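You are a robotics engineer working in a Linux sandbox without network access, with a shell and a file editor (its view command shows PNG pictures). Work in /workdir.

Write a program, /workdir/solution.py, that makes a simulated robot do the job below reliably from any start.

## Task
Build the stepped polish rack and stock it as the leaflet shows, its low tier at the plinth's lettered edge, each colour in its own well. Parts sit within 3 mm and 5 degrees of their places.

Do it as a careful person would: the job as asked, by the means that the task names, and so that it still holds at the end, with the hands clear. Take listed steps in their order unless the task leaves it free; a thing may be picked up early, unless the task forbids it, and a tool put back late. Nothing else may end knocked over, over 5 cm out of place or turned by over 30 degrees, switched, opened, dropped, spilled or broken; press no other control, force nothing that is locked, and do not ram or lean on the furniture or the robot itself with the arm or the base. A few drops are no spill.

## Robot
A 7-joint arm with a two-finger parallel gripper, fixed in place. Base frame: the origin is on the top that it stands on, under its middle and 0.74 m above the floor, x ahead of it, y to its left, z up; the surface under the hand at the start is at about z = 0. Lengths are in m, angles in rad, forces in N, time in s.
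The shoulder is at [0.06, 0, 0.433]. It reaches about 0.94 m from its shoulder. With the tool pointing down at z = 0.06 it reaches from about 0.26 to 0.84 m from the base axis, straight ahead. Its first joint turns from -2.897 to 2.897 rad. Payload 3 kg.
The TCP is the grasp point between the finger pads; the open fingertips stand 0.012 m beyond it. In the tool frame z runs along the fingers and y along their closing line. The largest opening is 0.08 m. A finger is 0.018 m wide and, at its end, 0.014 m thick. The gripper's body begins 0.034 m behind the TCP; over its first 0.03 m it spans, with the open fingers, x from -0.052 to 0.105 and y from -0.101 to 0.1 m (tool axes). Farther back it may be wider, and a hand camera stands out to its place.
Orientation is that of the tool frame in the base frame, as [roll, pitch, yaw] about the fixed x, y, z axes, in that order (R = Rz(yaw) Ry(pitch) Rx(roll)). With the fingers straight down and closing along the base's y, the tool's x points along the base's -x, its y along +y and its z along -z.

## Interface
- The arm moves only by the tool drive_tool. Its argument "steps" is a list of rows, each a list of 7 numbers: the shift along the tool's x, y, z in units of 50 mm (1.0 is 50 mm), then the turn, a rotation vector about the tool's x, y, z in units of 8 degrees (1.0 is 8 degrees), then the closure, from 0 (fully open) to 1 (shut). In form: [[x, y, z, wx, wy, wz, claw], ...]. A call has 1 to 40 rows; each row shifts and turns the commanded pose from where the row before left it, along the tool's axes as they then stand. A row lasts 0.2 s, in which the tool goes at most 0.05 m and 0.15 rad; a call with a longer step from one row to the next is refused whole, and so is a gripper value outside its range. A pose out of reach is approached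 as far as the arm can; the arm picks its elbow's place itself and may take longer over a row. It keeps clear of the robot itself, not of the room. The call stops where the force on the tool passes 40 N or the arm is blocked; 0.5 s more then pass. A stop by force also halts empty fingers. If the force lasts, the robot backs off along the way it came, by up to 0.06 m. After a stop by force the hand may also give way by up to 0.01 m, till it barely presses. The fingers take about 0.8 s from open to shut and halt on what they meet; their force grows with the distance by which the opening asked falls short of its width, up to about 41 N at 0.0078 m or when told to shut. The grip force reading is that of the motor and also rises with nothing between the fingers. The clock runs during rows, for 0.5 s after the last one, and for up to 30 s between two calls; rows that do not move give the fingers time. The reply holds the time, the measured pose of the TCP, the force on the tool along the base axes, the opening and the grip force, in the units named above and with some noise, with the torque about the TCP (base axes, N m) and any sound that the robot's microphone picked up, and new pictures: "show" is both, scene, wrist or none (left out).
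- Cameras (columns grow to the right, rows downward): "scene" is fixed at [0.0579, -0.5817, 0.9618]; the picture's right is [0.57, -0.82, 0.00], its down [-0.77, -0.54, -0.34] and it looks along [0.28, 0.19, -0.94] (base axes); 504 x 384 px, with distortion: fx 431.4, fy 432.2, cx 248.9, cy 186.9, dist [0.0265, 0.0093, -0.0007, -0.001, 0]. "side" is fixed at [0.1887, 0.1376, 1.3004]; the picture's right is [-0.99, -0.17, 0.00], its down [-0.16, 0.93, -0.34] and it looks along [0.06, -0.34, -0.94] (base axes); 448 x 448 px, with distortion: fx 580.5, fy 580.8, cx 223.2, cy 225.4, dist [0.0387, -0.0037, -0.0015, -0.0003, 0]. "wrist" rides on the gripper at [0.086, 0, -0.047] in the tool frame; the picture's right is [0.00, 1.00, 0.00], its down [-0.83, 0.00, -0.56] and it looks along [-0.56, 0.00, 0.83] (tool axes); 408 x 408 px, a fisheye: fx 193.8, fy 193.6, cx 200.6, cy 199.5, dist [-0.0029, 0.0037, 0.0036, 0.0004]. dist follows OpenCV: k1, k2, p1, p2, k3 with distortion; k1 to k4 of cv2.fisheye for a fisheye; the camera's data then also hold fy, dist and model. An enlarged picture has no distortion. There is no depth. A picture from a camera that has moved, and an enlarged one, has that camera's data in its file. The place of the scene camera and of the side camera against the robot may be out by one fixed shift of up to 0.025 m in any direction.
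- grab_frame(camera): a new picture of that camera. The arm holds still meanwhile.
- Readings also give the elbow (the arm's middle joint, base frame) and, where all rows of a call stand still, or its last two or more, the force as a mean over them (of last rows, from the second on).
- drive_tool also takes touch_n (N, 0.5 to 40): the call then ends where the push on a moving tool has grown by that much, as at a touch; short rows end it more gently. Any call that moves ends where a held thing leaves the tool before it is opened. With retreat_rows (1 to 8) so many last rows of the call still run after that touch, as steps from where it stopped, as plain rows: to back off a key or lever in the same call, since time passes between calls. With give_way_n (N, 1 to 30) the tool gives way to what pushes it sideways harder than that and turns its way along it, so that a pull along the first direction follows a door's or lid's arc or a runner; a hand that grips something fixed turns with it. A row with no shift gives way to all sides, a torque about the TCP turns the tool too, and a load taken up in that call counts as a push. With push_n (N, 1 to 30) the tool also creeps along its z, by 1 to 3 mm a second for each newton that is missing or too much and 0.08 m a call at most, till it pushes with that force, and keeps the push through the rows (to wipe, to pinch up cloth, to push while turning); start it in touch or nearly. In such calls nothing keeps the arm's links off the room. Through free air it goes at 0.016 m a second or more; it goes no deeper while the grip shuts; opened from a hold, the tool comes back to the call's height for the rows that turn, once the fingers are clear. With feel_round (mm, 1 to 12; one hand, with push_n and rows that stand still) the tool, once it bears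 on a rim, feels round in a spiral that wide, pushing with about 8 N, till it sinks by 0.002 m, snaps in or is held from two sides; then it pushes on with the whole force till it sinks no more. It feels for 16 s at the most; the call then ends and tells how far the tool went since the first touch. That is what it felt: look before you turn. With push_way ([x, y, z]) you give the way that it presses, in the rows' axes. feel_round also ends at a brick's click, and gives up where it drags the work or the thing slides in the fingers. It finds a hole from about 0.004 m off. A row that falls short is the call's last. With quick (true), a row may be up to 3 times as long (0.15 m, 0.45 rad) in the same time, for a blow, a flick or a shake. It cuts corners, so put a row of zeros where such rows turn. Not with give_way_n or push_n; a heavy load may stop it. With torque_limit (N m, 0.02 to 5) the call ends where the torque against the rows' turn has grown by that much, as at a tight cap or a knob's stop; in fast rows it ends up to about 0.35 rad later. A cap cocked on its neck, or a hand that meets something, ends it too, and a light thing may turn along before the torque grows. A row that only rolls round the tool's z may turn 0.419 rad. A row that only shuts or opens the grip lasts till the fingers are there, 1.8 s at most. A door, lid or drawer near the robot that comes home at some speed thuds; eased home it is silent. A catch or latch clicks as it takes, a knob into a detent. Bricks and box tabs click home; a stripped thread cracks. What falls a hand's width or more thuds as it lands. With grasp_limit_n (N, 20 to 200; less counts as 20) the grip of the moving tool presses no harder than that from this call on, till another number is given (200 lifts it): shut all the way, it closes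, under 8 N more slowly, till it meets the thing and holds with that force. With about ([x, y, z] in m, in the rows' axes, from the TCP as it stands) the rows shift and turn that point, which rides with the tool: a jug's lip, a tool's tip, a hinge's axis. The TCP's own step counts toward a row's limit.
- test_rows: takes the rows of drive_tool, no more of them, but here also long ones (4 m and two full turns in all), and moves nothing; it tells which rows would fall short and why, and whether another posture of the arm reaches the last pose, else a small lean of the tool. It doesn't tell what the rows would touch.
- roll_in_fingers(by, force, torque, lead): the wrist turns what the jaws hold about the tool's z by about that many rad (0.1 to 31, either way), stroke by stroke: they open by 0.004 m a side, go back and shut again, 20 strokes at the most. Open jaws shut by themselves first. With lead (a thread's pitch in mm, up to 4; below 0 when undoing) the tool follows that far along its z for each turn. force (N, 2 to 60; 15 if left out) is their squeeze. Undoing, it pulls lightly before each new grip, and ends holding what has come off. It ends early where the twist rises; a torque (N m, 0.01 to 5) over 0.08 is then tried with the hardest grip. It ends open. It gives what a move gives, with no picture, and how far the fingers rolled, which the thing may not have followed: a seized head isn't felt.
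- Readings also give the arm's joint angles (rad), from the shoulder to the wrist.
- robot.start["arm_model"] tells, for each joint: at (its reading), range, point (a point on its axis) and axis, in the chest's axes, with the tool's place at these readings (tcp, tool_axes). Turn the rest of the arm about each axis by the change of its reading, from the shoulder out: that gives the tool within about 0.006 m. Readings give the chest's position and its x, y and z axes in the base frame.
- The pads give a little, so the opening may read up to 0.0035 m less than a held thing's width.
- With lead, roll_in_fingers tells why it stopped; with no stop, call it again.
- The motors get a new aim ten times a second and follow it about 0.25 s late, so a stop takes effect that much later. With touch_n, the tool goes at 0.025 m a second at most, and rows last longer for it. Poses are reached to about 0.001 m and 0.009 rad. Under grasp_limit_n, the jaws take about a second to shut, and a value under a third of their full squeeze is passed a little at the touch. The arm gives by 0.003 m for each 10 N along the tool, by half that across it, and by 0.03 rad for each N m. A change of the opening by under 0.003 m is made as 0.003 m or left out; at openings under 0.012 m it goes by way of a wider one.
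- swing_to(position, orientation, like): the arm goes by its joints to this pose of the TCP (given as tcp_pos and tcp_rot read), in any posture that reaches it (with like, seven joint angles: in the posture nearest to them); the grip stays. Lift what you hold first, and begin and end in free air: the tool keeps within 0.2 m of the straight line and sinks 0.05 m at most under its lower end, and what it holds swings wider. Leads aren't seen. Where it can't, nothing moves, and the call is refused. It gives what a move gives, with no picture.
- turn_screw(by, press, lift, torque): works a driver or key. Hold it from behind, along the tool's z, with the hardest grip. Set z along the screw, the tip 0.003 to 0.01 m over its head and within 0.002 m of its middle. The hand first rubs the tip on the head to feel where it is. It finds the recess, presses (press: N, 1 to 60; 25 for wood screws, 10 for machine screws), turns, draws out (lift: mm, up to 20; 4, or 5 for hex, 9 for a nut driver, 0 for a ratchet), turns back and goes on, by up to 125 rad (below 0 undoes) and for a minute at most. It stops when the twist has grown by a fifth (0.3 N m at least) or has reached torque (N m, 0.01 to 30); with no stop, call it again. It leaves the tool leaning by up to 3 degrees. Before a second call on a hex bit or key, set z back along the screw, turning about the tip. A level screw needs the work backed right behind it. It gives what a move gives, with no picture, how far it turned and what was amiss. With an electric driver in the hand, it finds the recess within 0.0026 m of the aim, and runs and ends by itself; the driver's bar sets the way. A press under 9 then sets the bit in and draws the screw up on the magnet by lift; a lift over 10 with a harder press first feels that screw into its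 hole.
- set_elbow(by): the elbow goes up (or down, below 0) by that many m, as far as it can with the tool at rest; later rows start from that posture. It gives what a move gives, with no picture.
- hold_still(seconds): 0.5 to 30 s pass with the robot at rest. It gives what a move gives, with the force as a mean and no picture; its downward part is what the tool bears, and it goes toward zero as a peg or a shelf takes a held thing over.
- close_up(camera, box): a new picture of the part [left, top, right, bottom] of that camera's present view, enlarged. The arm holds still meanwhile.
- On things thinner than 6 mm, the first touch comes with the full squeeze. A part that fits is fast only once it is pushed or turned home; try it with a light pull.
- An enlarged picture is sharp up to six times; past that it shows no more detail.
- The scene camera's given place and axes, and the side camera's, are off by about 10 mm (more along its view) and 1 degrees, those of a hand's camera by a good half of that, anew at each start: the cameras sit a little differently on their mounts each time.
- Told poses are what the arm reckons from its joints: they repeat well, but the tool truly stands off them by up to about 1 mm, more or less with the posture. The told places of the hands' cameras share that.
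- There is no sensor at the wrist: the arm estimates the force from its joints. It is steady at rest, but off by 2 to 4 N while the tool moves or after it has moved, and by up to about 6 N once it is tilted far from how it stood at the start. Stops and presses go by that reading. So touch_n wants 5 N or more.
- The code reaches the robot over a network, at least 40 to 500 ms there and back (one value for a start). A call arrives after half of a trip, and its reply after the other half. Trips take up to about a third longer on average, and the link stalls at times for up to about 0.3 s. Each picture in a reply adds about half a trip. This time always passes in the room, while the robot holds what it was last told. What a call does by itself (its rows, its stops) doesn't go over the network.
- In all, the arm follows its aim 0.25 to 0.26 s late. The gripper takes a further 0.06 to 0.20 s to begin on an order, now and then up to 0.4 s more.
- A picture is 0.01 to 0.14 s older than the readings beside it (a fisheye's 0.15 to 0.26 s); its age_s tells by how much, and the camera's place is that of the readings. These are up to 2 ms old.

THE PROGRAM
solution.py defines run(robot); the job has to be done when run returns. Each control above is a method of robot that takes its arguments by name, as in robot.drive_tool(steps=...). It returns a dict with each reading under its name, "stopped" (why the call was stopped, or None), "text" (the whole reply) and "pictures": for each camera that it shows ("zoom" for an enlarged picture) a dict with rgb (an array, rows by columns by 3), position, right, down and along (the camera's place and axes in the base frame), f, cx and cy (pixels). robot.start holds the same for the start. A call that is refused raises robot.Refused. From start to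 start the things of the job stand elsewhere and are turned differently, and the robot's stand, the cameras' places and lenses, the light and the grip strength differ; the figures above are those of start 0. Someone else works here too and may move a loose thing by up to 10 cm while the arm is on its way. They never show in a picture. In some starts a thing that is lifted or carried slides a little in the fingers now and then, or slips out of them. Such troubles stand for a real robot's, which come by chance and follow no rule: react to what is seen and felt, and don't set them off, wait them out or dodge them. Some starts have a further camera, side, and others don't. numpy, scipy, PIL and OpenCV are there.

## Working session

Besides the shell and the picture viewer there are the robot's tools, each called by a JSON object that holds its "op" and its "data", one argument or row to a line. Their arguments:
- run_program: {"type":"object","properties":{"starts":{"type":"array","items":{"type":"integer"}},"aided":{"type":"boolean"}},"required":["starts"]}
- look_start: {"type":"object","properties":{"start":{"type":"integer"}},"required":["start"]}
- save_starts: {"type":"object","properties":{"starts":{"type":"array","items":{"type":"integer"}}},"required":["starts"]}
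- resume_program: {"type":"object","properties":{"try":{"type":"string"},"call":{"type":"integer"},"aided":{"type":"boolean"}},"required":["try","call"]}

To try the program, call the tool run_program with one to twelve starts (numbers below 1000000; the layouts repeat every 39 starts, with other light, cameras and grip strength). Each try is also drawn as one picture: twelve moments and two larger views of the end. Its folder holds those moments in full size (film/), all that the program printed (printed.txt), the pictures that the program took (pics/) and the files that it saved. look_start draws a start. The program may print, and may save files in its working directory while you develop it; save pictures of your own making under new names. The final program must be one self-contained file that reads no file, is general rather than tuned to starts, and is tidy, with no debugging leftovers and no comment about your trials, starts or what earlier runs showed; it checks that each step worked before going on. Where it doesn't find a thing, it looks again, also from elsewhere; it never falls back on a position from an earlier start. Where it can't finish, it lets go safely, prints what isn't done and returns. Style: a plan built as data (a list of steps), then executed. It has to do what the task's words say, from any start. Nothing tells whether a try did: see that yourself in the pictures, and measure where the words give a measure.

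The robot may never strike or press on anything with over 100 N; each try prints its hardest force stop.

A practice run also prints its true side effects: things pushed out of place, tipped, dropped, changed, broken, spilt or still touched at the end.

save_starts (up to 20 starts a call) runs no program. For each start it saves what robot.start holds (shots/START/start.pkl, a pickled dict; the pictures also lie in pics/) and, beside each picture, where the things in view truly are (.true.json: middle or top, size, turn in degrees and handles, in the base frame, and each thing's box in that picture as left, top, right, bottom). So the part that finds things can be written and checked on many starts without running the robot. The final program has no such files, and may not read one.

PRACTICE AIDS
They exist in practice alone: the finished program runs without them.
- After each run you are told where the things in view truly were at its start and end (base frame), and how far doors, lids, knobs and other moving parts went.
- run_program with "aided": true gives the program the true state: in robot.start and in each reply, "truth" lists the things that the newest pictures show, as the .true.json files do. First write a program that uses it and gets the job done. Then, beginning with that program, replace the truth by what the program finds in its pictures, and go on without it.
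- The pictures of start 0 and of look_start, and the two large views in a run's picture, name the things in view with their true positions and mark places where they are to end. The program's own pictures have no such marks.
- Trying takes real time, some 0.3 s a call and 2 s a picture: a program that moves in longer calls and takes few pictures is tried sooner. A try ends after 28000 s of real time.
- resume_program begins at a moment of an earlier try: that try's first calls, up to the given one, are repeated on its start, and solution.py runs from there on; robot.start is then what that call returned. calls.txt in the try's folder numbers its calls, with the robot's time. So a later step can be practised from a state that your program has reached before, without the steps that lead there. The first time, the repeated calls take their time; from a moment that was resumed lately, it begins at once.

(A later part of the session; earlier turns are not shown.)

```bash
cd /workdir && cat src/j_scout.py src/f_control.py
```

```text
# ---------------------------------------------------------------- getting about and looking round

def lettering(plinth, sign, view):
    """How much more upright strokes show in the middle of one of the plinth's long faces than beside it."""
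    xs, zs = np.arange(-0.04, 0.04, 0.2 * MM), np.arange(0.005, 0.0145, 0.5 * MM)
    points = carry(plinth.pose, np.stack(np.meshgrid(xs, [sign * PLINTH_Y], zs), -1)[0])
    face = np.log(view.colours(view.pixels(points)).mean(2) + 8)
    strokes = (ndimage.gaussian_filter(face, (1.5, 2)) - ndimage.gaussian_filter(face, (10, 2))) ** 2
    seen = view.sees(points.reshape(-1, 3)).reshape(face.shape).all(1)
    middle, beside = seen & (np.abs(xs) < 0.012), seen & (np.abs(xs) > 0.022)
    return math.sqrt(strokes[middle].mean() / strokes[beside].mean()) if min(middle.sum(), beside.sum()) > 40 else None


class Scout:
    """Takes the hand and its camera about the work place, and keeps the bench's picture of it true."""

    def __init__(self, robot):
        self.arm, self.bench = Arm(robot), Bench()
        self.bench.ground.append(self.arm.pose[:3, 3])
        self.grasp = None
        self.bearings = itertools.cycle(np.array([90, 90, 55, 125]) * DEG)

    def solids(self):
        loads = [(inverse(self.grasp.pose), self.bench.held.shape.solids)] if self.bench.held else []
        return hand(self.arm.opening, *loads)

    def look(self, points=(), field=0.07):
        """Pictures of the surroundings, in which a held part counts as a screen."""
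        views = self.arm.look(points, field)
        for view in views if self.bench.held else []:
            view.screens.append((view.tool @ inverse(self.grasp.pose), self.bench.held.shape.solids, -2 * MM))
        return views

    def travel(self, pose, joints):
        arm = self.arm
        try:
            here, stops, there = passage(self.bench.room(), self.solids(), arm.goal, arm.joints, pose, joints)
            arm.move(here)
            for stop in stops[:-1]:
                arm.swing(stop)
            arm.swing(stops[-1], there)
            arm.move(pose, stride=0.015)
        except Hindrance:
            self.bench.balks.append(pose)
            raise

    def overlook(self, place):
        """Takes the camera high over a place and looks down."""
        azimuth, radius = math.atan2(*(place - SHOULDER)[1::-1]), np.linalg.norm((place - SHOULDER)[:2])
        spot = SHOULDER * (1, 1, 0) + np.clip(radius, 0.33, 0.6) * heading(azimuth) + 0.32 * EZ
        pose = aim(spot, azimuth + math.pi, 20 * DEG)
        joints = self.bench.room().posture([pose], self.arm.joints)[1]
        if joints is None:
            return []
        self.travel(pose, joints)
        return self.look()

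    def peer(self, target, eyes, points=(), field=0.07, screens=()):
        """Looks at a target from the best of the eyes (cost, place) that the camera can get to."""
        for _ in range(3):
            spot = viewpoint(self.bench.room(), self.solids(), target, eyes, screens, self.arm.joints)
            if spot is None:
                break
            try:
                self.travel(*spot)
                return self.look(points, field)
            except Hindrance as hindrance:
                print(f"another viewpoint is needed: {hindrance}")
        return []

    def circle_round(self, place, height, count, points=(), field=0.07):
        """Looks at a place from that many sides, other ones each time, from about that height or more."""
        views = []
        for azimuth in np.arange(count) * 2 * math.pi / count + math.atan2(*(place - SHOULDER)[1::-1]) + next(self.bearings):
            eyes = [(12 * up + abs(swerve) + 20 * (0.08 - out), place * (1, 1, 0) + out * heading(azimuth + swerve) + (height + up) * EZ)
                    for up in (0, 0.05, 0.11) for swerve in (0, 0.6, -0.6) for out in (0.08, 0.04)]
            views += self.peer(place, eyes, points, field)
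        return views

    # ---- the first look round

    def survey(self):
        bench, views, visited = self.bench, [], []
        place = bench.ground[0]
        while place is not None:
            visited.append(place)
            for view in self.overlook(place):
                views.append(view)
                bench.loose = [b for b in bench.loose if b.shape in (PLINTH, TIER)]
                bench.add_landmarks(view)
                bench.calibrate(views, self.arm.mount, (12, 12, 8, 6, 4, 3, 2, 1.5, 1))
                bench.discover(views, np.mean(visited, 0), 0.62)
                bench.ground += [b.place for b in bench.bodies if b.shape in (PLINTH, TIER)]
            place = self.next_outlook(visited)
        if not bench.all_of(PLINTH):
            raise Absence("the plinth is not to be seen")
        return views

    def next_outlook(self, visited):
        def remoteness(place):
            return min(np.linalg.norm((place - other)[:2]) for other in visited)

        places = [b.place for b in self.bench.bodies if b.shape is not LEAFLET]
        for group in ([PLINTH], [TIER, SIDE], [RAIL, BOTTLE]):
            known = [b.place for b in self.bench.bodies if b.shape in group]
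            if known and remoteness(np.median(known, 0)) > 0.12 and len(visited) < 6:
                self.bench.ground.append(np.median(known, 0))
                return np.median(known, 0)
        if self.bench.missing():
            fan = [SHOULDER * (1, 1, 0) + radius * heading(azimuth * DEG) for radius in (0.33, 0.5) for azimuth in range(-105, 106, 15)]
            fan = [p for p in fan if remoteness(p) > 0.15 and min(np.linalg.norm((p - q)[:2]) for q in places + visited[:1]) < 0.2]
            return min(fan, key=remoteness, default=None) if len(visited) < 9 else None
        return None

    def find_front(self, views):
        """Turns the plinth's axes so that its lettered face is the front."""
        bench = self.bench
        plinth = bench.all_of(PLINTH)[0]
        marks = {}
        for sign in (-1, 1):
            face = carry(plinth.pose, (0, sign * PLINTH_Y, PLINTH_TOP / 2))
            eyes = [(cost + abs(x) * 5, carry(plinth.pose, (x, sign * (PLINTH_Y + out), up))) for x in (0, -0.06, 0.06)
                    for cost, out, up in ((0, 0.09, 0.17), (0.3, 0.11, 0.22), (0.6, 0.06, 0.16), (1.2, 0.06, 0.21), (2, 0.04, 0.16))]
            near = self.peer(face, eyes, [face], 0.09, [b for b in bench.bodies if b is not plinth])
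            if near:
                views += near
                bench.calibrate(views, self.arm.mount, (6, 4, 3, 2, 1.5, 1, 0.7))
                marks[sign] = lettering(plinth, sign, views[-1])
        say("lettering", marks, plinth.support, "missing", [(s.name, c) for s, c in bench.missing()])
        votes = sum(sign * math.log(mark / 1.8) for sign, mark in marks.items() if mark)
        if abs(votes) < 0.2 or plinth.support < 0.5:
            bench.loose = []
            raise Trouble("the plinth's lettering cannot be made out")
        if votes > 0:
            plinth.pose = plinth.pose @ turn(EZ * math.pi)
        bench.loose = [b for b in bench.loose if b.shape in (PLINTH, TIER)]
        bench.discover(views, plinth.place, 0.62)
        bench.loose.remove(plinth)
        bench.built["plinth"] = plinth
        bench.ground += [point for b in bench.bodies if b.shape is not LEAFLET for point in carry(b.pose, b.shape.corners)]

    # ---- finding things again

    def search_rack(self):
        bench = self.bench
        views = self.circle_round(bench.built["plinth"].place, 0.38, 3)
        bench.find_rack(views)
        if bench.rack_lost:
            raise Absence("the rack is not to be seen")
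        bench.review(views)

    def search(self, step):
        """Looks for a step's part round its last place, however it may lie there, and then everywhere."""
        bench, sort = self.bench, step.sort
        place = bench.last_seen.get(sort, bench.built["plinth"].place) * (1, 1, 0.5)
        top = max([0.12] + [carry(b.pose, b.shape.corners)[:, 2].max() for b in bench.built.values()])
        views = self.circle_round(place, top + 0.14, 3)
        if np.linalg.norm((place - bench.built["plinth"].place)[:2]) < 0.2:
            bench.find_rack(views)
            if self.note_seated(step, views):
                return
        bench.review(views)
        bench.discover(views, place, 0.3, sure=0.6)
        if sort in bench.missing():
            self.examine(bench.rummage(views, place, 0.13, sort), views)
        if sort in bench.missing():
            known = np.array([b.place for b in bench.bodies + bench.vacated if b.shape is not LEAFLET])
            for spot in (known[known[:, 1].argmin()], bench.built["plinth"].place, known[known[:, 1].argmax()]):
                views += self.overlook(spot)
            bench.review(views)
            bench.discover(views, place, 0.62)
        if sort in bench.missing():
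            self.examine(bench.rummage(views, place, 0.3, sort), views)
        if sort in bench.missing():
            raise Absence("the part is not to be seen")

    def examine(self, guesses, views):
        """Takes a closer look at the likeliest guesses, and admits the first that stands it."""
        bench = self.bench
        for _ in range(2):
            say("   guesses", [(np.round(b.place * 1000), round(b.support, 2), round(b.evidence)) for b in guesses[:6]])
            if not guesses or guesses[0].support < 0.35:
                return
            place, shape = guesses[0].place, guesses[0].shape
            alike = [b for b in guesses if np.linalg.norm(b.place - place) < 0.04]
            guesses = [b for b in guesses if b not in alike]
            bench.fixtures.append(alike[0])
            try:
                near = self.circle_round(place, place[2] + 0.16, 2, [place], 2.2 * np.abs(shape.corners - shape.middle).max())
            finally:
                bench.fixtures.remove(alike[0])
            for body in alike[:8]:
                fit([upright(body, 4, 8)], views + near, bench.bodies, (4, 2.5, 1.5, 1, 0.7))
                judge(body, near, bench.bodies + [body])
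                body.views = tuple(near)
            best = max(alike[:8], key=lambda body: body.merit)
            say("   examined", best.place * 1000, best.pose[2, :3], "%.2f %.0f" % (best.support, best.evidence))
            bench.admit(best, views + near, 0.45)
            if best in bench.loose:
                return

    def inspect(self):
        """Looks the rack over from its front, and strikes off those of its uppermost parts that are not in their seats."""
        bench, views = self.bench, []
        rack = bench.built["plinth"].pose
        for x in (-0.05, 0.05):
            eyes = [(cost, carry(rack, (x, y, z))) for cost, y, z in ((0, -0.13, 0.27), (0.5, -0.09, 0.29), (1.5, -0.03, 0.31), (3, 0.05, 0.33))]
            views += self.peer(carry(rack, (0, 0, 0.1)), eyes, [carry(rack, (x, 0, 0.11))], 0.15)
        bench.find_rack(views)
        done = [step for step in PLAN if step.name in bench.built]
        for step in done:
            if not any(step.name in other.hosts for other in done) and not self.note_seated(step, views):
                place = bench.built[step.name].place
                if not self.note_seated(step, self.circle_round(place, place[2] + 0.19, 2, [place], 0.16)):
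                    bench.lose(bench.built[step.name])
        bench.shaken = False

    def note_seated(self, step, views):
        """Counts a step as done if the views show its part in its seat; gives the part as they show it."""
        part = None if self.bench.rack_lost else self.bench.seated(step, views)
        if part:
            self.bench.built[step.name] = Body(part.shape, self.bench.seat(step), part.colour)
        return part


# ---------------------------------------------------------------- commanding the robot

WIDEST = 0.08


class Trouble(Exception):
    """Something did not go as planned; the step that met it is tried again."""
    weight = 1


class Absence(Trouble):
    """A thing was not found in a thorough search."""
    weight = 3


class Impasse(Trouble):
    """There is no way to go on with a step as things stand."""
    weight = 6


class Hindrance(Trouble):
    """The arm did not get to where it was sent."""


class Arm:
    """The robot's controls in terms of poses, with its latest readings."""

    def __init__(self, robot):
        self.robot = robot
        self.mount = Body(None, np.eye(4))
        self.claw = 0.0
        self.holding = None
        self._note(robot.start, None)

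    def _note(self, reply, goal):
        self.pose = shift(*reply["tcp_pos"])
        self.pose[:3, :3] = Rotation.from_euler("xyz", reply["tcp_rot"]).as_matrix()
        self.joints = np.array(reply["joint angles"], float)
        self.opening = float(reply["gripper_width"])
        self.stopped = reply["stopped"]
        shortfall = np.max(np.array(gap(self.pose, goal)) / (1.5 * MM, 0.015)) if goal is not None else math.inf
        self.goal = self.pose if self.stopped or shortfall > 1 else goal
        if self.holding is not None and (self.opening < self.holding / 3 or "left the tool" in (self.stopped or "")):
            self.holding = None
            raise Trouble("the part slipped out of the fingers")
        if "blocked" in (self.stopped or "") or (goal is not None and not self.stopped and shortfall > 3):
            raise Hindrance(f"the arm falls short ({self.stopped or 'out of reach'})")
        return not self.stopped

    def swing(self, joints, pose=None, splits=2):
        """Goes by the joints to a posture: in halves if the robot finds no way there, and at last by rows."""
        pose = forward(joints)[0][0] if pose is None else pose
        angles = Rotation.from_matrix(pose[:3, :3]).as_euler("xyz")
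        try:
            reply = self.robot.swing_to(position=pose[:3, 3].tolist(), orientation=angles.tolist(), like=joints.tolist())
        except self.robot.Refused:
            if splits:
                self.swing((self.joints + joints) / 2, None, splits - 1)
                self.swing(joints, pose, splits - 1)
            else:
                self.move(*forward(np.linspace(self.joints, joints, 8)[1:-1])[0], pose)
        else:
            if not self._note(reply, pose):
                raise Hindrance(f"the arm was held up ({self.stopped})")

    def drive(self, *route, stride=0.025, **options):
        """Moves straight from pose to pose; tells whether the tool got through without a stop."""
        poses = [self.goal]
        for pose in route:
            if max(gap(poses[-1], pose)) > 0.02 * MM:
                poses += between(poses[-1], pose, stride, 4 * stride)
        rows = [offset(a, b) / np.repeat([0.05, 8 * DEG], 3) for a, b in zip(poses, poses[1:])]
        for first in range(0, len(rows), 40):
            steps = [row.tolist() + [self.claw] for row in rows[first:first + 40]]
            if not self._note(self.robot.drive_tool(steps=steps, **options), poses[first + len(steps)]):
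                return False
        return True

    def move(self, *route, **options):
        """Like drive, where a stop means trouble."""
        if not self.drive(*route, **options):
            raise Hindrance(f"the hand was held up ({self.stopped})")

    def set_fingers(self, opening):
        claw, self.holding = float(np.clip(1 - opening / WIDEST, 0, 1)), None
        if claw != self.claw:
            self.claw = claw
            self._note(self.robot.drive_tool(steps=[[0.0] * 6 + [claw]]), self.goal)

    def look(self, points=(), field=0.07):
        """A whole picture, then enlarged ones that cover the points with fields about that wide."""
        self._note(self.robot.hold_still(seconds=0.5), self.goal)
        whole = View(self.robot.grab_frame(camera="wrist")["pictures"]["wrist"], self.opening, self.mount)
        return [whole] + self.zoom(whole, points, field)

    def zoom(self, whole, points, field=0.07):
        views = []
        for point in points:
            pixel = whole.pixels(point)
            if whole.framed(pixel, 10) and not any(view.framed(view.pixels(point), 70) for view in views):
                half = np.clip(whole.focal[0] * field / 2 / np.linalg.norm(point - whole.pose[:3, 3]), 30, 75)
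                centre = np.clip(pixel, half, whole.size - half)
                reply = self.robot.close_up(camera="wrist", box=[int(v) for v in np.r_[centre - half, centre + half]])
                views.append(View(reply["pictures"]["zoom"], self.opening, self.mount))
        return views
```

```bash
cd /workdir && cat src/k_job.py; cat dev/t49.py dev/t50.py dev/t48.py
```

```text
# ---------------------------------------------------------------- the job

TOUCH = 7
ATTEMPTS, ROUNDS = 6, 6
NEAREST = 0.255
PECKS = [(0, 0), (0, 0), (0.7, 0), (-0.7, 0), (0, 0.7), (0, -0.7)]
SLIPS = ([(drop, 0, twist) for twist in (0, -4, 4, -8, 8, -13, 13) for drop in (0, 3, 7, 12, 18, 24)]
         + [(0, stray, 0) for stray in (-6, 6, -12, 12)])
SETTING_DOWN = [(0, [0 * EZ, 0.025 * EZ, 0.045 * EZ])]


class Job(Scout):
    """Carries out the steps of the plan."""

    def __init__(self, robot):
        super().__init__(robot)
        self.step = self.taken = None

    # ---- handling one part

    def take(self, kind, transfer):
        arm, bench, part, grasp = self.arm, self.bench, transfer.part, transfer.grasp
        part.pose = transfer.take.pose
        arm.set_fingers(grasp.opening)
        self.travel(along(transfer.take.way, part.pose @ grasp.pose)[-1], transfer.take.joints)
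        views = arm.look(carry(part.pose, kind.marks), 0.08)
        if not bench.confirm(part, views):
            raise Trouble("the part is not where it was")
        if bench.review(views[:1], part):
            bench.discover(views, part.place, 0.25, sure=0.6)
        route = along(transfer.take.way, part.pose @ grasp.pose)
        if bench.room(part).hand_gap(hand(grasp.opening), route[0]) < -MM:
            raise Trouble("the part has shifted")
        arm.move(backed_off(route[0]))
        if not (arm.drive(backed_off(route[0], 0.007), stride=0.005, touch_n=TOUCH) and arm.drive(route[0], stride=0.002, touch_n=TOUCH)):
            arm.move(backed_off(arm.pose, MM))
        if gap(arm.goal, route[0])[0] > grasp.spare + 0.5 * MM:
            bench.balks.append(route[0])
            raise Trouble("the fingers met something")
        arm.set_fingers(0)
        if not max(grasp.width - 0.006, 0.0007) < arm.opening < grasp.width + 0.003:
            bench.balks.append(route[0])
            arm.set_fingers(grasp.opening)
            raise Trouble("the fingers did not close on the part")
        bench.pick_up(part)
        self.taken = grasp.pose @ shift(*offset(route[0], arm.goal)[:3] * (1, 0, 1))
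        self.grasp, arm.holding = replace(grasp, pose=self.taken), arm.opening
        arm.move(route[1], stride=0.006)
        arm.move(route[2])

    def measure_grip(self, kind, points=()):
        """Finds how the part sits in the fingers, however it has slid; gives the views, which also cover the points.
        The pads centre the part, so what it seems to lie off their middle goes into the camera's calibration."""
        arm, bench, part = self.arm, self.bench, self.bench.held
        views = arm.look([*carry(arm.pose @ inverse(self.grasp.pose), kind.marks), *points])
        tool, rolls = views[0].tool, self.grasp.rolls

        def slip_of(pose):
            return offset(np.eye(4), inverse(tool) @ pose @ self.taken)

        def fitted(pose, reaches):
            body = Body(part.shape if rolls else part.shape.close, tool @ nudge(slip_of(pose) * (1, 0, 1, rolls, 1, rolls)) @ inverse(self.taken))
            fit([Freedom([body], tool, spread((2, 0.7, 2.5), 3 if rolls else kind.play))], views, bench.bodies, reaches)
            return body

        best, merit = None, -1.0
        for drop, stray, twist in SLIPS:
            doubt = 0.004 * drop + 0.015 * abs(stray) + (0.2 + 0.005 * abs(twist)) / kind.play[1] * bool(twist)
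            if 0.9 - doubt > merit:
                slipped = shift(*drop * MM * downhill(tool)) @ tool @ shift(stray * MM) @ turn(EY * twist * DEG)
                body = fitted(slipped @ inverse(self.grasp.pose), (4, 2.5, 1.5, 1))
                best, merit = max((best, merit), (body, body.support - doubt), key=lambda pair: pair[1])
        body = fitted(best.pose, (2.5, 1.5, 1, 0.7))
        aside = slip_of(body.pose)[1]
        arm.mount.pose = shift(x=-aside * (body.support > 0.7)) @ arm.mount.pose
        part.pose, part.support = shift(*-aside * tool[:3, 1]) @ body.pose, body.support
        self.grasp.pose = inverse(part.pose) @ tool
        return views

    def lower(self, goal, clearance):
        """Brings the tool over a goal and down till the part touches, or the hand nearly does;
        tells how far short of the goal it stays."""
        arm, room, bare = self.arm, self.bench.room(), hand(self.arm.opening)
        over = shift(z=clearance) @ goal
        arm.move(shift(z=max(0, arm.goal[2, 3] - over[2, 3])) @ over, over, stride=0.008)
        ends = [shift(z=z) @ goal for z in np.arange(-0.006, clearance, 0.5 * MM)]
        arm.drive(next((end for end in ends if room.hand_gap(bare, end) > 0.7 * MM), over), stride=0.003, touch_n=TOUCH)
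        return arm.pose[2, 3] - goal[2, 3]

    def let_go(self):
        """Opens the fingers and draws them back; the part counts as lost till it is seen again."""
        self.arm.set_fingers(self.grasp.opening)
        self.give_up_part(lingers=True)
        self.arm.move(backed_off(self.arm.goal), stride=0.01)

    def give_up_part(self, lingers):
        bench = self.bench
        bench.held.pose = self.arm.pose @ inverse(self.grasp.pose)
        bench.lose(bench.held, lingers)
        bench.held = None

    def peck(self, kind, mouths, locate):
        """Lowers the held part into the holes with these mouths; locate gives its pose there from fresh views."""
        arm = self.arm
        for aside in PECKS:
            seat = locate(self.measure_grip(kind, mouths))
            if self.lower(seat @ shift(*np.array(aside) * MM) @ self.grasp.pose, kind.depth + 0.005) < kind.depth / 2:
                return arm.move(shift(z=0.7 * MM) @ arm.goal)
            arm.move(shift(z=0.006) @ arm.goal, stride=0.004)
        self.grasp.rough = True
        raise Trouble("the part does not go in")

    def set_down(self, kind, leg):
        bench, part = self.bench, self.bench.held
        resting = Body(part.shape, leg.pose, part.colour, astray=kind is not RAILS or leg.pose[2, 2] < 0.9)

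        def locate(views):
            holder = resting.holders[0]
            fit([upright(holder, (1, 1, 0.3), (0.05, 0.05, 0.4))], views, [part], (2.5, 1.5, 1, 0.7))
            return holder.pose

        self.travel(along(leg.way, leg.pose @ self.grasp.pose)[-1], leg.joints)
        if resting.holders:
            self.peck(kind, carry(leg.pose, kind.marks) - 0.015 * EZ, locate)
        else:
            self.measure_grip(kind)
            self.lower(leg.pose @ self.grasp.pose, 0.012)
        self.let_go()
        bench.loose.append(resting)

    def insert(self, step, leg):
        arm, bench, kind, part = self.arm, self.bench, step.kind, self.bench.held
        twin = inverse(bench.seat(step)) @ leg.pose

        def locate(views):
            bench.measure_rack(views, step.hosts, [part])
            if bench.rack_lost:
                raise Trouble("the rack is not where it was")
            return bench.seat(step) @ twin

        self.travel(along(leg.way, leg.pose @ self.grasp.pose)[-1], leg.joints)
        self.peck(kind, [carry(bench.built[host].pose, point) + kind.depth * EZ for host, point, _ in step.mates], locate)
        if kind is TIERS:
            self.draw_outward()
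        release = arm.goal
        self.let_go()
        for _ in range(3):
            if self.check_seat(step, part).lean < 3.5 * DEG or kind is not RAILS or self.grasp.rolls:
                break
            self.straighten(release)

    def check_seat(self, step, part):
        """Looks from just above whether the part that was let go is in its seat; gives it as it shows there."""
        arm, bench = self.arm, self.bench
        arm.move(shift(z=0.02) @ arm.goal)
        aslant = shift(*-0.03 * bench.built["plinth"].pose[:3, 1]) @ arm.goal
        passed = follow(arm.joints, between(arm.goal, aslant, 0.01))
        if step.kind is RAILS and passed is not None and bench.room().gap_along(passed, self.solids()) > 0.008:
            arm.move(aslant)
        views = arm.look(carry(part.pose, step.kind.marks) if step.kind is RAILS else ())
        bench.measure_rack(views, step.hosts, [part])
        seated = self.note_seated(step, views)
        if not seated:
            bench.built.pop(step.name, None)
            bench.shaken = True
            raise Trouble("the part does not sit right")
        return seated

    def straighten(self, release):
        """Pinches a part that leans in its seat upright, from the pose in which it was let go."""
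        arm = self.arm
        arm.move(shift(z=0.02) @ backed_off(release), backed_off(release))
        if arm.drive(shift(z=MM) @ release, stride=0.004, touch_n=TOUCH):
            arm.set_fingers(0)
            arm.set_fingers(self.grasp.opening)
        arm.move(backed_off(arm.goal), stride=0.01)

    def draw_outward(self):
        """Slides the rack a little away from the robot, by the tier in the hand, if it is too near to be stocked."""
        arm, bench = self.arm, self.bench
        plinth, start = bench.built["plinth"], arm.goal
        outward, back = (bench.held.place - SHOULDER) * (1, 1, 0), plinth.pose[:3, 1]
        way = shift(*back * min(NEAREST - np.linalg.norm(outward), bench.leeway))
        others = bench.room(*bench.built.values()).things
        if (way[:3, 3] @ unit(outward) > 0.008 and unit(outward) @ back > 0.7
                and others.gap_to(PLINTH.body, way @ plinth.pose) > 0.005):
            arm.drive(way @ start, stride=0.004, touch_n=3 * TOUCH)
            moved = (arm.goal - start)[:3, 3]
            bench.leeway -= np.linalg.norm(moved)
            bench.place_rack(shift(*moved) @ plinth.pose)

    # ---- working through the plan

    def stages(self, step, part):
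        """The poses that a step's part may be brought to, in groups with their ways there: its seat, then places to
        set it down. These are on the plinth for a side, and otherwise where other parts have been."""
        bench, kind, shape = self.bench, step.kind, step.kind.shape
        others = [b for b in bench.bodies + bench.fixtures if b is not part and b.shape is not shape.holder]
        stages = [([bench.seat(step)], ways_in(step, bench.seat(step)))]
        for stances in kind.stances:
            spots = [b.pose for b in bench.vacated if b.shape is (RAIL if kind is RAILS and len(stages) == 1 else TIER)]
            if kind is SIDES:
                spots = [bench.built["plinth"].pose @ shift(x, 0, PLINTH_TOP) for x in (0, -0.02, 0.02)]
            poses = [spot @ shape.lowered(stance @ shift(*-shape.middle)) for spot in spots for stance in stances]
            things = Solids([(b.pose, b.shape.solids) for b in others])
            stages.append(([pose for pose in poses if things.gap_to(shape.body, shift(z=0.005) @ pose) > 0.003], SETTING_DOWN))
        return stages

    def go_on_with_held(self, step):
        """Fits the part that is still in the hand, or else sets it down."""
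        kind, room = step.kind, self.bench.room()
        for poses, ways in self.stages(step, self.bench.held)[self.grasp.rough:]:
            options = legs(kind, self.grasp, [pose @ twin for pose in poses for twin in kind.twins], ways, room, SLACK)
            leg = best_leg(options, self.grasp, room, self.arm.joints)
            if leg:
                return self.set_down(kind, leg) if ways is SETTING_DOWN else self.insert(step, leg)
        raise Impasse("there is no place for the part")

    def attempt(self, step):
        """Brings the step's part a stage further: into the rack, or to where it can be taken better."""
        bench, kind = self.bench, step.kind
        if not bench.built:
            self.find_front(self.survey())
        if bench.rack_lost:
            self.search_rack()
        if bench.held:
            return self.go_on_with_held(step)
        if step.sort in bench.missing():
            return self.search(step)
        if bench.shaken:
            return self.inspect()
        parts = [b for b in bench.loose if (b.shape, b.colour) == step.sort]
        parts = [b for b in parts if b.astray] or parts
        stages = self.stages(step, parts[0])
        transfer = next_transfer(kind, {part: bench.room(part) for part in parts}, stages, self.arm.joints)
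        if not transfer:
            raise Impasse("there is no way to take the part")
        self.take(kind, transfer)
        if any(transfer.put.way is way for _, way in stages[0][1]):
            self.insert(step, transfer.put)
        else:
            self.set_down(kind, transfer.put)

    def recover(self):
        """Takes the hand back if it met trouble close to something, and notes a part that it has lost."""
        try:
            if roominess(self.bench.room(), self.solids(), self.arm.goal) < 0.012:
                self.arm.drive(backed_off(self.arm.goal, 0.03), stride=0.01, touch_n=2 * TOUCH)
        except Trouble as trouble:
            print(trouble)
        if self.bench.held and self.arm.holding is None:
            self.give_up_part(lingers=False)
            self.bench.shaken = True

    def persist(self, name, action, done):
        """Repeats an action till its aim is reached or it has met too much trouble."""
        troubles = 0
        for _ in range(3 * ATTEMPTS):
            if done() or troubles >= ATTEMPTS:
                break
            try:
                action()
            except Trouble as trouble:
                print(f"{name}: {trouble}")
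                troubles += trouble.weight
                self.recover()

    def empty_hand(self):
        """Sets a held part down on a resting place, or else lowers it till it touches and lets go."""
        arm = self.arm
        self.grasp.rough = True
        try:
            self.go_on_with_held(self.step)
        except Trouble:
            if arm.holding is None:
                raise
            arm.drive(shift(z=-self.solids().underside(arm.goal)) @ arm.goal, stride=0.005, touch_n=TOUCH)
            self.let_go()

    def perform(self, step):
        self.step = step
        self.persist(step.name, lambda: self.attempt(step), lambda: step not in self.ready())
        self.persist(step.name, self.empty_hand, lambda: not self.bench.held)

    def withdraw(self):
        """Lifts the hand well clear of everything."""
        arm = self.arm
        arm.drive(rises(self.bench.room(), self.solids(), arm.goal, arm.joints)[:4][-1][0])

    def left_to_do(self):
        return [step for step in PLAN if step.name not in self.bench.built]

    def ready(self):
        return [step for step in self.left_to_do() if all(name in self.bench.built for name in step.needs)]


def run(robot):
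    job = Job(robot)
    for count in range(ROUNDS):
        open_steps = job.left_to_do()
        for step in open_steps:
            job.perform(step)
        if count and job.left_to_do() == open_steps:
            break
        if not job.left_to_do():
            job.bench.shaken = True
            job.persist("last look", job.inspect, lambda: not job.bench.shaken)
        if not job.left_to_do():
            break
    job.withdraw()
    print("Not done: " + ", ".join(step.name for step in job.left_to_do()) if job.left_to_do() else "The rack is built and stocked.")
"""t49.py kind first count : planner coverage on made-up drops"""
from t11 import *
import t11
def setup(seed,kind):
    rng=np.random.default_rng(seed); s=int(rng.integers(39)); B=bench_for(s)
    steps=[p for p in PLAN if p.kind is kind and (kind is not BOTTLES or [b for b in B.loose if b.colour==p.colour])]; step=steps[rng.integers(len(steps))]
    for p in PLAN[:PLAN.index(step)+1]:
        c=[b for b in B.loose if (b.shape,b.colour)==p.sort]
        if not c: continue
        part=c[0] if p.kind is not TIERS else c[-1]; src=part.place; B.pick_up(part); B.held=None
        if p is not step: part.pose=B.seat(p); B.built[p.name]=part
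    sh=kind.shape; things=B.room().things
    for _ in range(1000):
        if _%25==0: u=rng.uniform(0,1)**2; c0=src+(carry(B.seat(step),sh.middle)-src)*u+rng.normal(0,.04,3); 
        c=c0+rng.normal(0,.02,3)
        if _%25==0: rests={SIDE:SIDE.falls*2+SIDE.rests,TIER:TIER.rests*3+TIER.falls[:2],RAIL:RAIL.falls*3+RAIL.rests,BOTTLE:BOTTLE.rests[1:]}[sh]
        if _%25==0: rest=rests[rng.integers(len(rests))]
        tilt=rng.uniform(0,30)*(rng.random()<.5)
        R=turn(heading(rng.uniform(0,7))*tilt*DEG)@turn(EZ*rng.uniform(0,7))@rest@shift(*-sh.middle)
        pose=sh.lowered(shift(c[0],c[1])@R,rng.choice([0,.008])); g=things.gap_to(sh.body,pose); z=0
        while things.gap_to(sh.body,pose)<0 and z<.15: pose=shift(z=.0005)@pose; z+=.0005
        if tilt==0 and z==0 or tilt and 0<z<.006 or tilt==0 and z and abs(sh.underside(pose)-PLINTH_TOP)<.001 and np.abs(carry(inverse(B.built['plinth'].pose),c)[:2]).max()<.07: break
    B.loose.append(Body(sh,pose,step.colour,astray=True))
    return B,step,'%d L%d %s at %s z %s'%(seed,s,step.name,np.round(carry(pose,sh.middle)*1000),np.round(pose[2,:3],2))
if __name__=='__main__':
    kind=dict(s=SIDES,t=TIERS,r=RAILS,b=BOTTLES)[sys.argv[1]]
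    for seed in range(int(sys.argv[2]),int(sys.argv[2])+int(sys.argv[3])):
        B,step,d=setup(seed,kind); simulate(d,True,B,[step])
from t49 import *
def diag(B,step,part,stage):
    kind=step.kind; j=Fake(B,True); room=B.room(*[b for b in B.loose if b.astray]); targets,ways=j.stages(step,[b for b in B.loose if b.astray][0])[stage]
    targets=[t@w for t in targets for w in kind.twins]
    G=list(improvised(kind,part.pose)); n=np.zeros(5,int); n[0]=len(G); ex=[]
    for g in G:
        tk=legs(kind,g,[part.pose],ways_out(kind,part.place),room,touch=.003)
        if not tk: continue
        n[1]+=1; pt=legs(kind,g,targets,ways,room)
        if not pt: continue
        n[2]+=1; a=best_leg(tk,g,room,j.arm.joints); b=best_leg(pt,g,room,j.arm.joints); n[3]+=bool(a); n[4]+=bool(b)
    print('stage',stage,len(targets),'from',np.round(part.place*1000),np.round(part.pose[2,:3],1),'grasps,takes,puts,take posture,put posture',n)
if __name__=='__main__':
    B,step,d=setup(int(sys.argv[1]),TIERS); print(d); part=B.loose[-1]; S=Fake(B,True).stages(step,part); print([len(s[0]) for s in S])
    for k in (2,3): diag(B,step,part,k)
    for p in S[3][0][:6]: diag(B,step,Body(TIER,p),2)
    for p in S[2][0][:8]: diag(B,step,Body(TIER,p),1)
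"""t48.py RUN:STATE ... : replan offline from a saved state"""
from t11 import *
import st
for a in sys.argv[1:]:
    run,n=a.split(':'); B=st.state(run,int(n)).bench
    step=[s for s in PLAN if s.name not in B.built][0]
    for b in B.loose:
        if b.astray and b.shape is TIER and b.pose[2,2]<0 and 'start24' not in run: b.pose=b.pose@TIER.settings[2]
    simulate(a,True,B,[step])
```

```bash
cd /workdir && cat dev/t11.py dev/dropsol.py dev/wrap.py dev/lg.sh; ls; ls runs* 2>/dev/null | tail -20
```

```text
from lab import *
import time
def bench_for(s):
    B=Bench(); T=true_bodies(s); pl=[b for b in T if b.shape is PLINTH][0]
    B.built['plinth']=pl; B.loose=[b for b in T if b is not pl]
    cols=iter("red orange yellow green teal blue purple pink black".split())
    for b in B.loose:
        if b.shape is BOTTLE: b.colour=next(cols)
    rot=s in (10,21,28,30)
    r=[b for b in T if b.shape is RAIL]; far=max(r,key=lambda b:b.place[0])
    B.loose.append(Body(LEAFLET,(level(.49,.21,.004,-45*DEG) if rot else level(.505,far.place[1]+.08,.004,-90*DEG))@LEAFLET.rests[0]))
    d=unit((pl.place-SHOULDER)*(1,1,0)); pl.pose=shift(*d*float(os.environ.get('PUSH',0))*MM)@pl.pose
    B.ground+=[p for b in T for p in carry(b.pose,b.shape.corners)]
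    return B
class Fake(Job):
    def __init__(j,B,verbose):
        j.bench=B; j.out=[]; j.verbose=verbose; j.moved=[]; j.grasp=None
        class A: pass
        j.arm=A(); j.arm.joints=np.array([-.3,-.3,0,2.68,0,.76,0]); j.arm.goal=forward(j.arm.joints)[0][0]; j.arm.opening=.08; j.arm.holding=None
    def go(j,pose,joints):
        room,so=j.bench.room(),j.solids()
        try: r=passage(room,so,j.arm.goal,j.arm.joints,pose,joints)
        except Hindrance: j.bench.balks.append(pose); j.out.append('HIND'); raise
        first=[q for p,q in rises(room,so,j.arm.goal,j.arm.joints) if gap(p,r[0])[0]<1e-6][0]; st=[first]+r[1]; c=room.gap_along(np.vstack([swept(a,b) for a,b in zip(st,st[1:])]),so)
        j.arm.goal,j.arm.joints=pose,joints
        return '%d%s'%(c*1000,'p'*(len(r[1])-1)),c
    def take(j,kind,tr):
        j.arm.opening=tr.grasp.opening; j.c1=j.go(along(tr.take.way,tr.take.pose@tr.grasp.pose)[-1],tr.take.joints); j.tr=tr
        j.bench.pick_up(tr.part); j.grasp=replace(tr.grasp); j.arm.opening=tr.grasp.width
    def put(j,leg,name):
        tr=j.tr; g=tr.grasp; c2=j.go(along(leg.way,leg.pose@g.pose)[-1],leg.joints)
        hg=[j.bench.room().hand_gap(hand(g.opening),l.pose@g.pose)*1000 for l in (tr.take,leg)]
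        if j.verbose or tr.cost>5 or min(hg)<2 or min(j.c1[1],c2[1])<.010 or name[0]=='R':
            j.out.append('%s:%.1f+%.1f+%.1f/w%d,%d°/%d,%d/%s,%s'%(name,g.cost,tr.take.cost,tr.put.cost,g.width*1000,round(math.degrees(math.acos(min(1,-g.pose[2,2])))),*hg,j.c1[0],c2[0]))
        p=j.bench.held; j.bench.held=None; p.pose=leg.pose; return p
    def set_down(j,kind,leg): p=j.put(leg,'R'); j.bench.loose.append(p); p.astray=kind is not RAILS or leg.pose[2,2]<.9
    def insert(j,step,leg): j.bench.built[step.name]=j.put(leg,step.name[:3] if step.kind is not RAILS else 'r'+step.name[12])
def simulate(s,verbose=False,B=None,steps=PLAN):
    B=B or bench_for(s); t0=time.time(); j=Fake(B,verbose); j.search=lambda sort:None
    for step in steps:
        parts=[b for b in B.loose if (b.shape,b.colour)==step.sort]
        if not parts: continue
        try:
            for _ in range(6):
                try: j.attempt(step)
                except Hindrance: pass
                if step.name in B.built: break
            else: raise Trouble
        except Trouble:
            j.out.append(step.name+':FAIL'); p=B.held or parts[0]; B.held=None; p.pose=B.seat(step); B.loose=[b for b in B.loose if b is not p]; B.built[step.name]=p
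    print(s,'%.0fs'%(time.time()-t0),' '.join(j.out),flush=True)
if __name__=='__main__':
    for s in map(int,sys.argv[1:]): simulate(s,verbose=len(sys.argv)<3)
import sys; sys.path.insert(0,'/workdir/dev')
import wrap
def run(robot):
    S=wrap.load(); wrap.make(S,None,dict(side=.5,tier=.4,rail=.4,bottle=.2))[0](robot)
"""dev only: logging around the built program"""
import sys,time,traceback,pickle,os; sys.path.insert(0,'/workdir/dev')
import builtins,numpy as np,cv2,re
def pack(b): return (b.shape.name,b.colour,b.pose.copy())
def make(S,after=None,drops=None):
    log=open('log.txt','w')
    def say(*a): print(*a,file=log,flush=True)
    np.set_printoptions(precision=2,suppress=True,linewidth=220)
    def both(*a): say('PRINT',*a); print(*a)
    S.print=both; S.say=say
    CALLS=[]
    class R:
        def __init__(s,r): s._r=r; s.start=r.start; s.Refused=r.Refused; s.n=0; s.truth=None; s.clock=0; s.last=r.start
        def __getattr__(s,name):
            def call(**kw):
                s.n+=1
                try: r=getattr(s._r,name)(**kw)
                except s.Refused as e: s.n-=1; say('   #%d %s REFUSED %s from %s to %s'%(s.n,name,str(e)[:200],list(s.last['joint angles']),np.round(kw.get('like',[]),3).tolist())); raise
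                if 'tcp_pos' in r: CALLS.append((s.n,name,{k:r[k] for k in ('clock','tcp_pos','tcp_rot','force','joint angles','gripper_width','stopped')}))
                if 'truth' in r: s.truth=r['truth']
                s.clock=r.get('clock',s.clock)
                if 'tcp_pos' in r: s.last=r
                if name=='swing_to' and np.abs(np.array(r['joint angles'])-kw['like'])[[1,3,4,5,6]].max()>.12: say('   #%d swing ended off by'%s.n,np.array(r['joint angles'])-kw['like'])
                for p in r.get('pictures',{}).values(): p['n']=s.n
                snd=re.findall(r'(?im)^.*(?:sound|heard|click|thud).*$',r.get('text',''))
                if r.get('stopped') or snd: say('   #%d %s t=%.0f F=%s w=%s %s %s'%(s.n,name,s.clock,r.get('force'),r.get('gripper_width'),(r.get('stopped') or '')[:80]+' at %s'%r.get('tcp_pos'),snd))
                return r
            return call
    init=S.View.__init__
    def vinit(self,picture,*a,**k): init(self,picture,*a,**k); self.n=picture.get('n',0)
    S.View.__init__=vinit
    fit=S.fit; FITS=[]
    def lfit(freedoms,views,scene=(),reaches=(4,2.5,1.5,1,0.7),mount=None):
        who=sys._getframe(1).f_code.co_name
        before=[pack(b) for f in freedoms for b in f.bodies]
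        fit(freedoms,views,scene,reaches,mount)
        if who in('settle','add_landmarks') or (who=='fitted' and reaches[-1]>1): return
        say('   fit %s #%d:'%(who,views[-1].n),' | '.join('%s %s %s'%(f.bodies[0].shape.name,np.round(f.moved*1000,1),' '.join('%.2f'%b.support for b in f.bodies)) for f in freedoms[:1 if mount else 9]),('mount %s'%(S.offset(np.eye(4),mount.pose)*1000)) if mount else '')
        FITS.append(dict(who=who,views=[(v.n,v.pose,v.tool,v.screens,v.mount.pose) for v in views],before=before,after=[pack(b) for f in freedoms for b in f.bodies],scene=[pack(b) for b in scene]))
    S.fit=lfit
    def around(cls,name,f,post=None):
        if not hasattr(cls,name): return
        g=getattr(cls,name)
        def h(self,*a,**k):
            f and f(self,*a,**k); r=g(self,*a,**k); post and post(self,r,*a,**k); return r
        setattr(cls,name,h)
    def ontake(job,kind,tr):
        g=tr.grasp.pose; say('  take #%d t=%.0f'%(job.arm.robot.n,job.arm.robot.clock),tr.part.shape.name,tr.part.colour,tr.part.place*1000,'w %.0f'%(tr.grasp.width*1000),'tool z',g[:3,2],'at',g[:3,3]*1000,'cost %.1f %.1f'%(tr.take.cost,tr.put.cost),tr.take.joints)
    def onattempt(job,step):
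        b=job.bench; say('STEP',step.name,'#%d t=%.0f'%(job.arm.robot.n,job.arm.robot.clock))
        pickle.dump(dict(loose=[pack(x)+(x.astray,) for x in b.loose],built={k:pack(x) for k,x in b.built.items()},white=b.white,ground=b.ground,mount=job.arm.mount.pose,vacated=[pack(x) for x in b.vacated],fixtures=[pack(x) for x in b.fixtures],goal=job.arm.goal,claw=job.arm.claw,last_seen={(k[0].name,k[1]):v for k,v in b.last_seen.items()}),open('state_%04d.pkl'%job.arm.robot.n,'wb'))
    def aftergrip(job,r,*a,**k):
        first=getattr(job,'_g0',None)
        say('   grip slid',S.offset(first,job.grasp.pose)*1000,'w %.1f'%(job.arm.opening*1000),'sup %.2f'%job.bench.held.support)
    def ontook(job,r,kind,tr): job._g0=tr.grasp.pose.copy(); say('   took w %.1f F %s'%(job.arm.opening*1000,job.arm.robot.last.get('gripper_force')))
    around(S.Job,'take',ontake,ontook); around(S.Job,'attempt',onattempt); around(S.Job,'measure_grip',None,aftergrip)
    around(S.Job,'lower',None,lambda job,r,*a,**k:say('   lowered: short %.1f'%(r*1000),job.arm.robot.last.get('force')))
    note=S.Arm._note; SHORT=[]
    def lnote(arm,reply,goal):
        try: return note(arm,reply,goal)
        finally:
            if goal is not None and not arm.stopped:
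                g=S.gap(arm.pose,goal); SHORT.append(g)
                if g[0]>.001 or g[1]>.01: say('   #%d off goal by %.1f mm %.3f rad'%(arm.robot.n,g[0]*1000,g[1]),S.offset(goal,arm.pose)[:3]*1000,arm.joints)
    S.Arm._note=lnote
    def truth_of(job,step):
        name={'side':'stepped side','tier':'rack tier','rail':'guard rail','bottle':'gel polish'}[step.kind.shape.name]
        T=job.arm.robot.truth; T=T['things'] if isinstance(T,dict) else T
        known=[b for b in job.bench.bodies if b.shape is step.kind.shape]
        for t in T or []:
            if t['name']==name:
                d=min([np.linalg.norm(b.place-t['centre']) for b in known]+[1])
                if d>.004 or t['tilt']>3: say('   TRUTH',name,np.array(t['centre'])*1000,'yaw',t['yaw'],'tilt',t['tilt'],t['foot_top_z'],'nearest known %.0f mm'%(d*1000))
    search=S.Job.search
    def lsearch(job,step):
        try: search(job,step)
        finally: truth_of(job,step)
    S.Job.search=lsearch
    around(S.Job,'straighten',lambda job,r:say('   STRAIGHTEN'))
    if drops:
        rng=np.random.default_rng(int(time.time()*1000)%2**31+os.getpid()); insert=S.Job.insert; seen=set()
        def dropping(job,step,leg):
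            if step.name not in seen and rng.random()<drops.get(step.name,drops[step.kind.shape.name]):
                seen.add(step.name); arm=job.arm; u=rng.uniform(-.15,1.25); end=S.along(leg.way,leg.pose@job.grasp.pose)[-1]
                if u>1: job.travel(end,leg.joints)
                elif u>0:
                    here,stops,there=S.passage(job.bench.room(),job.solids(),arm.goal,arm.joints,end,leg.joints)
                    arm.move(here); arm.swing(arm.joints+u*(stops[0]-arm.joints))
                say('INJECT drop of',step.name,'u %.2f'%u,arm.pose[:3,3]*1000,'#%d'%arm.robot.n)
                v=rng.normal(0,.25,2) if 0<u<1 else np.zeros(2); o=1-(job.grasp.width+.008)/.08
                arm.robot.drive_tool(steps=[[v[0],v[1],0,0,0,0,o]]*2+[[-v[0],-v[1],0,0,0,0,o]]*2)
                arm._note(arm.robot.drive_tool(steps=[[0]*6+[1]]),None)
            seen.add(step.name)
            return insert(job,step,leg)
        S.Job.insert=dropping
    def run(robot):
        t=time.time(); r=R(robot)
        try: (after or S.run)(r)
        except BaseException: say(traceback.format_exc()); print('EXC',traceback.format_exc()[-200:])
        pickle.dump(FITS,open('fits.pkl','wb'))
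        import resource; say('goal errors (50, 90, 99 %)',np.percentile(np.array(SHORT or [(0,0)])*1000,[50,90,99],axis=0).T.tolist()); pickle.dump(CALLS,open('calls.pkl','wb')); say('real %.0f s, cpu %.0f, rss %.0f MB, clock %.0f, calls %d'%(time.time()-t,time.process_time(),resource.getrusage(0).ru_maxrss/1e3,r.clock,r.n))
    return run,say
def load():
    import build,types
    S=types.ModuleType('_sol'); sys.modules['_sol']=S
    src=build.source(); open('program.py','w').write(src); exec(compile(src,'program.py','exec'),S.__dict__); return S
def restore(S,robot,path):
    """a Job in the state saved at the beginning of an attempt"""
    d=pickle.load(open(path,'rb')); SH={s.name:s for s in (S.PLINTH,S.SIDE,S.TIER,S.RAIL,S.BOTTLE,S.LEAFLET,S.SIDE.holder,S.RAIL.holder)}; SH['holder']=S.SIDE.holder
    B=lambda t:S.Body(SH[t[0]],t[2],t[1],astray=len(t)>3 and t[3])
    job=S.Job(robot); b=job.bench
    b.loose=[B(t) for t in d['loose']]; b.built={k:B(t) for k,t in d['built'].items()}; b.vacated=[B(t) for t in d['vacated']]; b.fixtures=[B(t) for t in d['fixtures']]
    b.white,b.ground=d['white'],d['ground']; b.last_seen={(SH[k[0]],k[1]):v for k,v in d['last_seen'].items()}
    job.arm.mount.pose,job.arm.goal,job.arm.claw=d['mount'],d['goal'],d['claw']
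    return job
#!/bin/bash
grep -v -E "^   fit |the force on the tool changed|^   review" /workdir/runs/$1/log.txt | cut -c1-${2:-160}
dev
pics
runs
shots
solution.py
src
start0
view
016_start10
016_start29
016_start6
017_start10
018_start21
019_start6
020_start1
020_start21
020_start24
020_start3
020_start45
020_start9
021_start24
021_start63
022_start1
022_start14
022_start17
022_start24
022_start35
022_start6
```

```bash
cd /workdir && sed -n 1,110p src/c_vision.py
```

```text
# ---------------------------------------------------------------- pictures

MOUNT = shift(0.0858, 0, -0.0474) @ np.array(
    [[0, -0.8271, -0.5620, 0], [1, 0, 0, 0], [0, -0.5620, 0.8271, 0], [0, 0, 0, 1]])


def hand_outline(opening):
    """Boxes in the tool's axes that hide things from the hand camera."""
    boxes = [box((-0.04, 0.0185), (-0.11, 0.11), (-0.1, -0.034))]
    for sign in (1, -1):
        inner = opening / 2 - 0.002
        boxes.append(box((-0.011, 0.011), (sign * inner, sign * (inner + 0.018)), (-0.012, 0.014)))
        boxes.append(box((-0.012, 0.012), (sign * (inner + 0.002), sign * (inner + 0.024)), (-0.022, -0.006)))
        boxes.append(box((-0.013, 0.013), (sign * (inner + 0.002), sign * (inner + 0.03)), (-0.05, -0.016)))
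    return boxes


def hidden(points, eye, boxes, slack=0.0):
    """Which points lie behind any of the boxes, as seen from eye."""
    if not len(boxes) or not len(points):
        return np.zeros(len(points), bool)
    boxes = np.array(boxes)
    way = points - eye
    way = np.where(np.abs(way) < 1e-9, 1e-9, way)[:, None]
    low, high = (boxes[:, 0] + slack - eye) / way, (boxes[:, 1] - slack - eye) / way
    enter, leave = np.minimum(low, high).max(2), np.maximum(low, high).min(2)
    return ((enter < leave) & (enter < 1) & (leave > 0)).any(1)


class View:
    """One picture of the hand camera; mount is the shared correction of that camera's told pose."""

    def __init__(self, picture, opening, mount):
        axes = np.array([picture["right"], picture["down"], picture["along"]], float).T
        left, _, right = np.linalg.svd(axes)
        self.told = shift(*picture["position"])
        self.told[:3, :3] = left @ right
        self.tool = self.told @ inverse(MOUNT)
        self.mount = mount
        self.sag = np.eye(4)
        self.rgb = np.asarray(picture["rgb"])
        self.image = self.rgb.astype(np.float32)
        self.size = np.array(self.rgb.shape[1::-1])
        self.focal = np.array([picture["f"], picture.get("fy", picture["f"])], float)
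        self.centre = np.array([picture["cx"], picture["cy"]], float) - 0.5
        self.bend = np.array(picture["dist"], float) if picture.get("model") == "fisheye" else None
        self.screens = [(self.tool, hand_outline(opening), 0.0)]

    @property
    def pose(self):
        return self.told @ self.sag @ self.mount.pose

    def _spread(self, angle):
        return 1 + np.polyval(np.r_[self.bend[::-1], 0], angle ** 2)

    def pixels(self, points):
        local = carry(inverse(self.pose), points)
        if self.bend is None:
            flat = local[..., :2] / np.maximum(local[..., 2:], 1e-6)
        else:
            across = np.linalg.norm(local[..., :2], axis=-1, keepdims=True) + 1e-12
            angle = np.arctan2(across, local[..., 2:])
            flat = local[..., :2] / across * angle * self._spread(np.minimum(angle, 1.3))
        return flat * self.focal + self.centre

    def rays(self, pixels):
        """Unit directions in the camera's axes."""
        flat = (np.asarray(pixels, float) - self.centre) / self.focal
        if self.bend is None:
            return unit(np.concatenate([flat, np.ones_like(flat[..., :1])], -1))
        spread = np.linalg.norm(flat, axis=-1, keepdims=True) + 1e-12
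        angle = spread
        for _ in range(5):
            angle = spread / self._spread(angle)
        return np.concatenate([flat / spread * np.sin(angle), np.cos(angle)], -1)

    def framed(self, pixels, border=3):
        inside = ((pixels > border) & (pixels < self.size - 1 - border)).all(-1)
        if self.bend is not None:
            inside &= np.linalg.norm(pixels - self.centre, axis=-1) < 0.515 * self.size[0] - border
        return inside

    def sees(self, points, bodies=()):
        """Which points are in the picture and hidden neither by the hand nor by the bodies."""
        seen = self.framed(self.pixels(points))
        eye = self.pose[:3, 3]
        for pose, boxes, slack in self.screens + [(b.pose, b.shape.screens, 0.5 * MM) for b in bodies]:
            back = inverse(pose)
            seen[seen] = ~hidden(carry(back, points[seen]), carry(back, eye), boxes, slack)
        return seen

    def colours(self, pixels):
        flat = pixels.reshape(-1, 2).astype(np.float32)
        padded = np.resize(flat, (-(-len(flat) // 512), 512, 2))
        found = cv2.remap(self.image, padded, None, cv2.INTER_LINEAR, borderMode=cv2.BORDER_REPLICATE)
        return found.reshape(-1, 3)[:len(flat)].reshape(*pixels.shape[:-1], 3)


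# ---------------------------------------------------------------- fitting edges

@dataclass(eq=False)
class Body:
    shape: Shape
    pose: np.ndarray
    colour: str = ""
    support: float = 0.0
    evidence: float = 0.0
    views: tuple = ()
```

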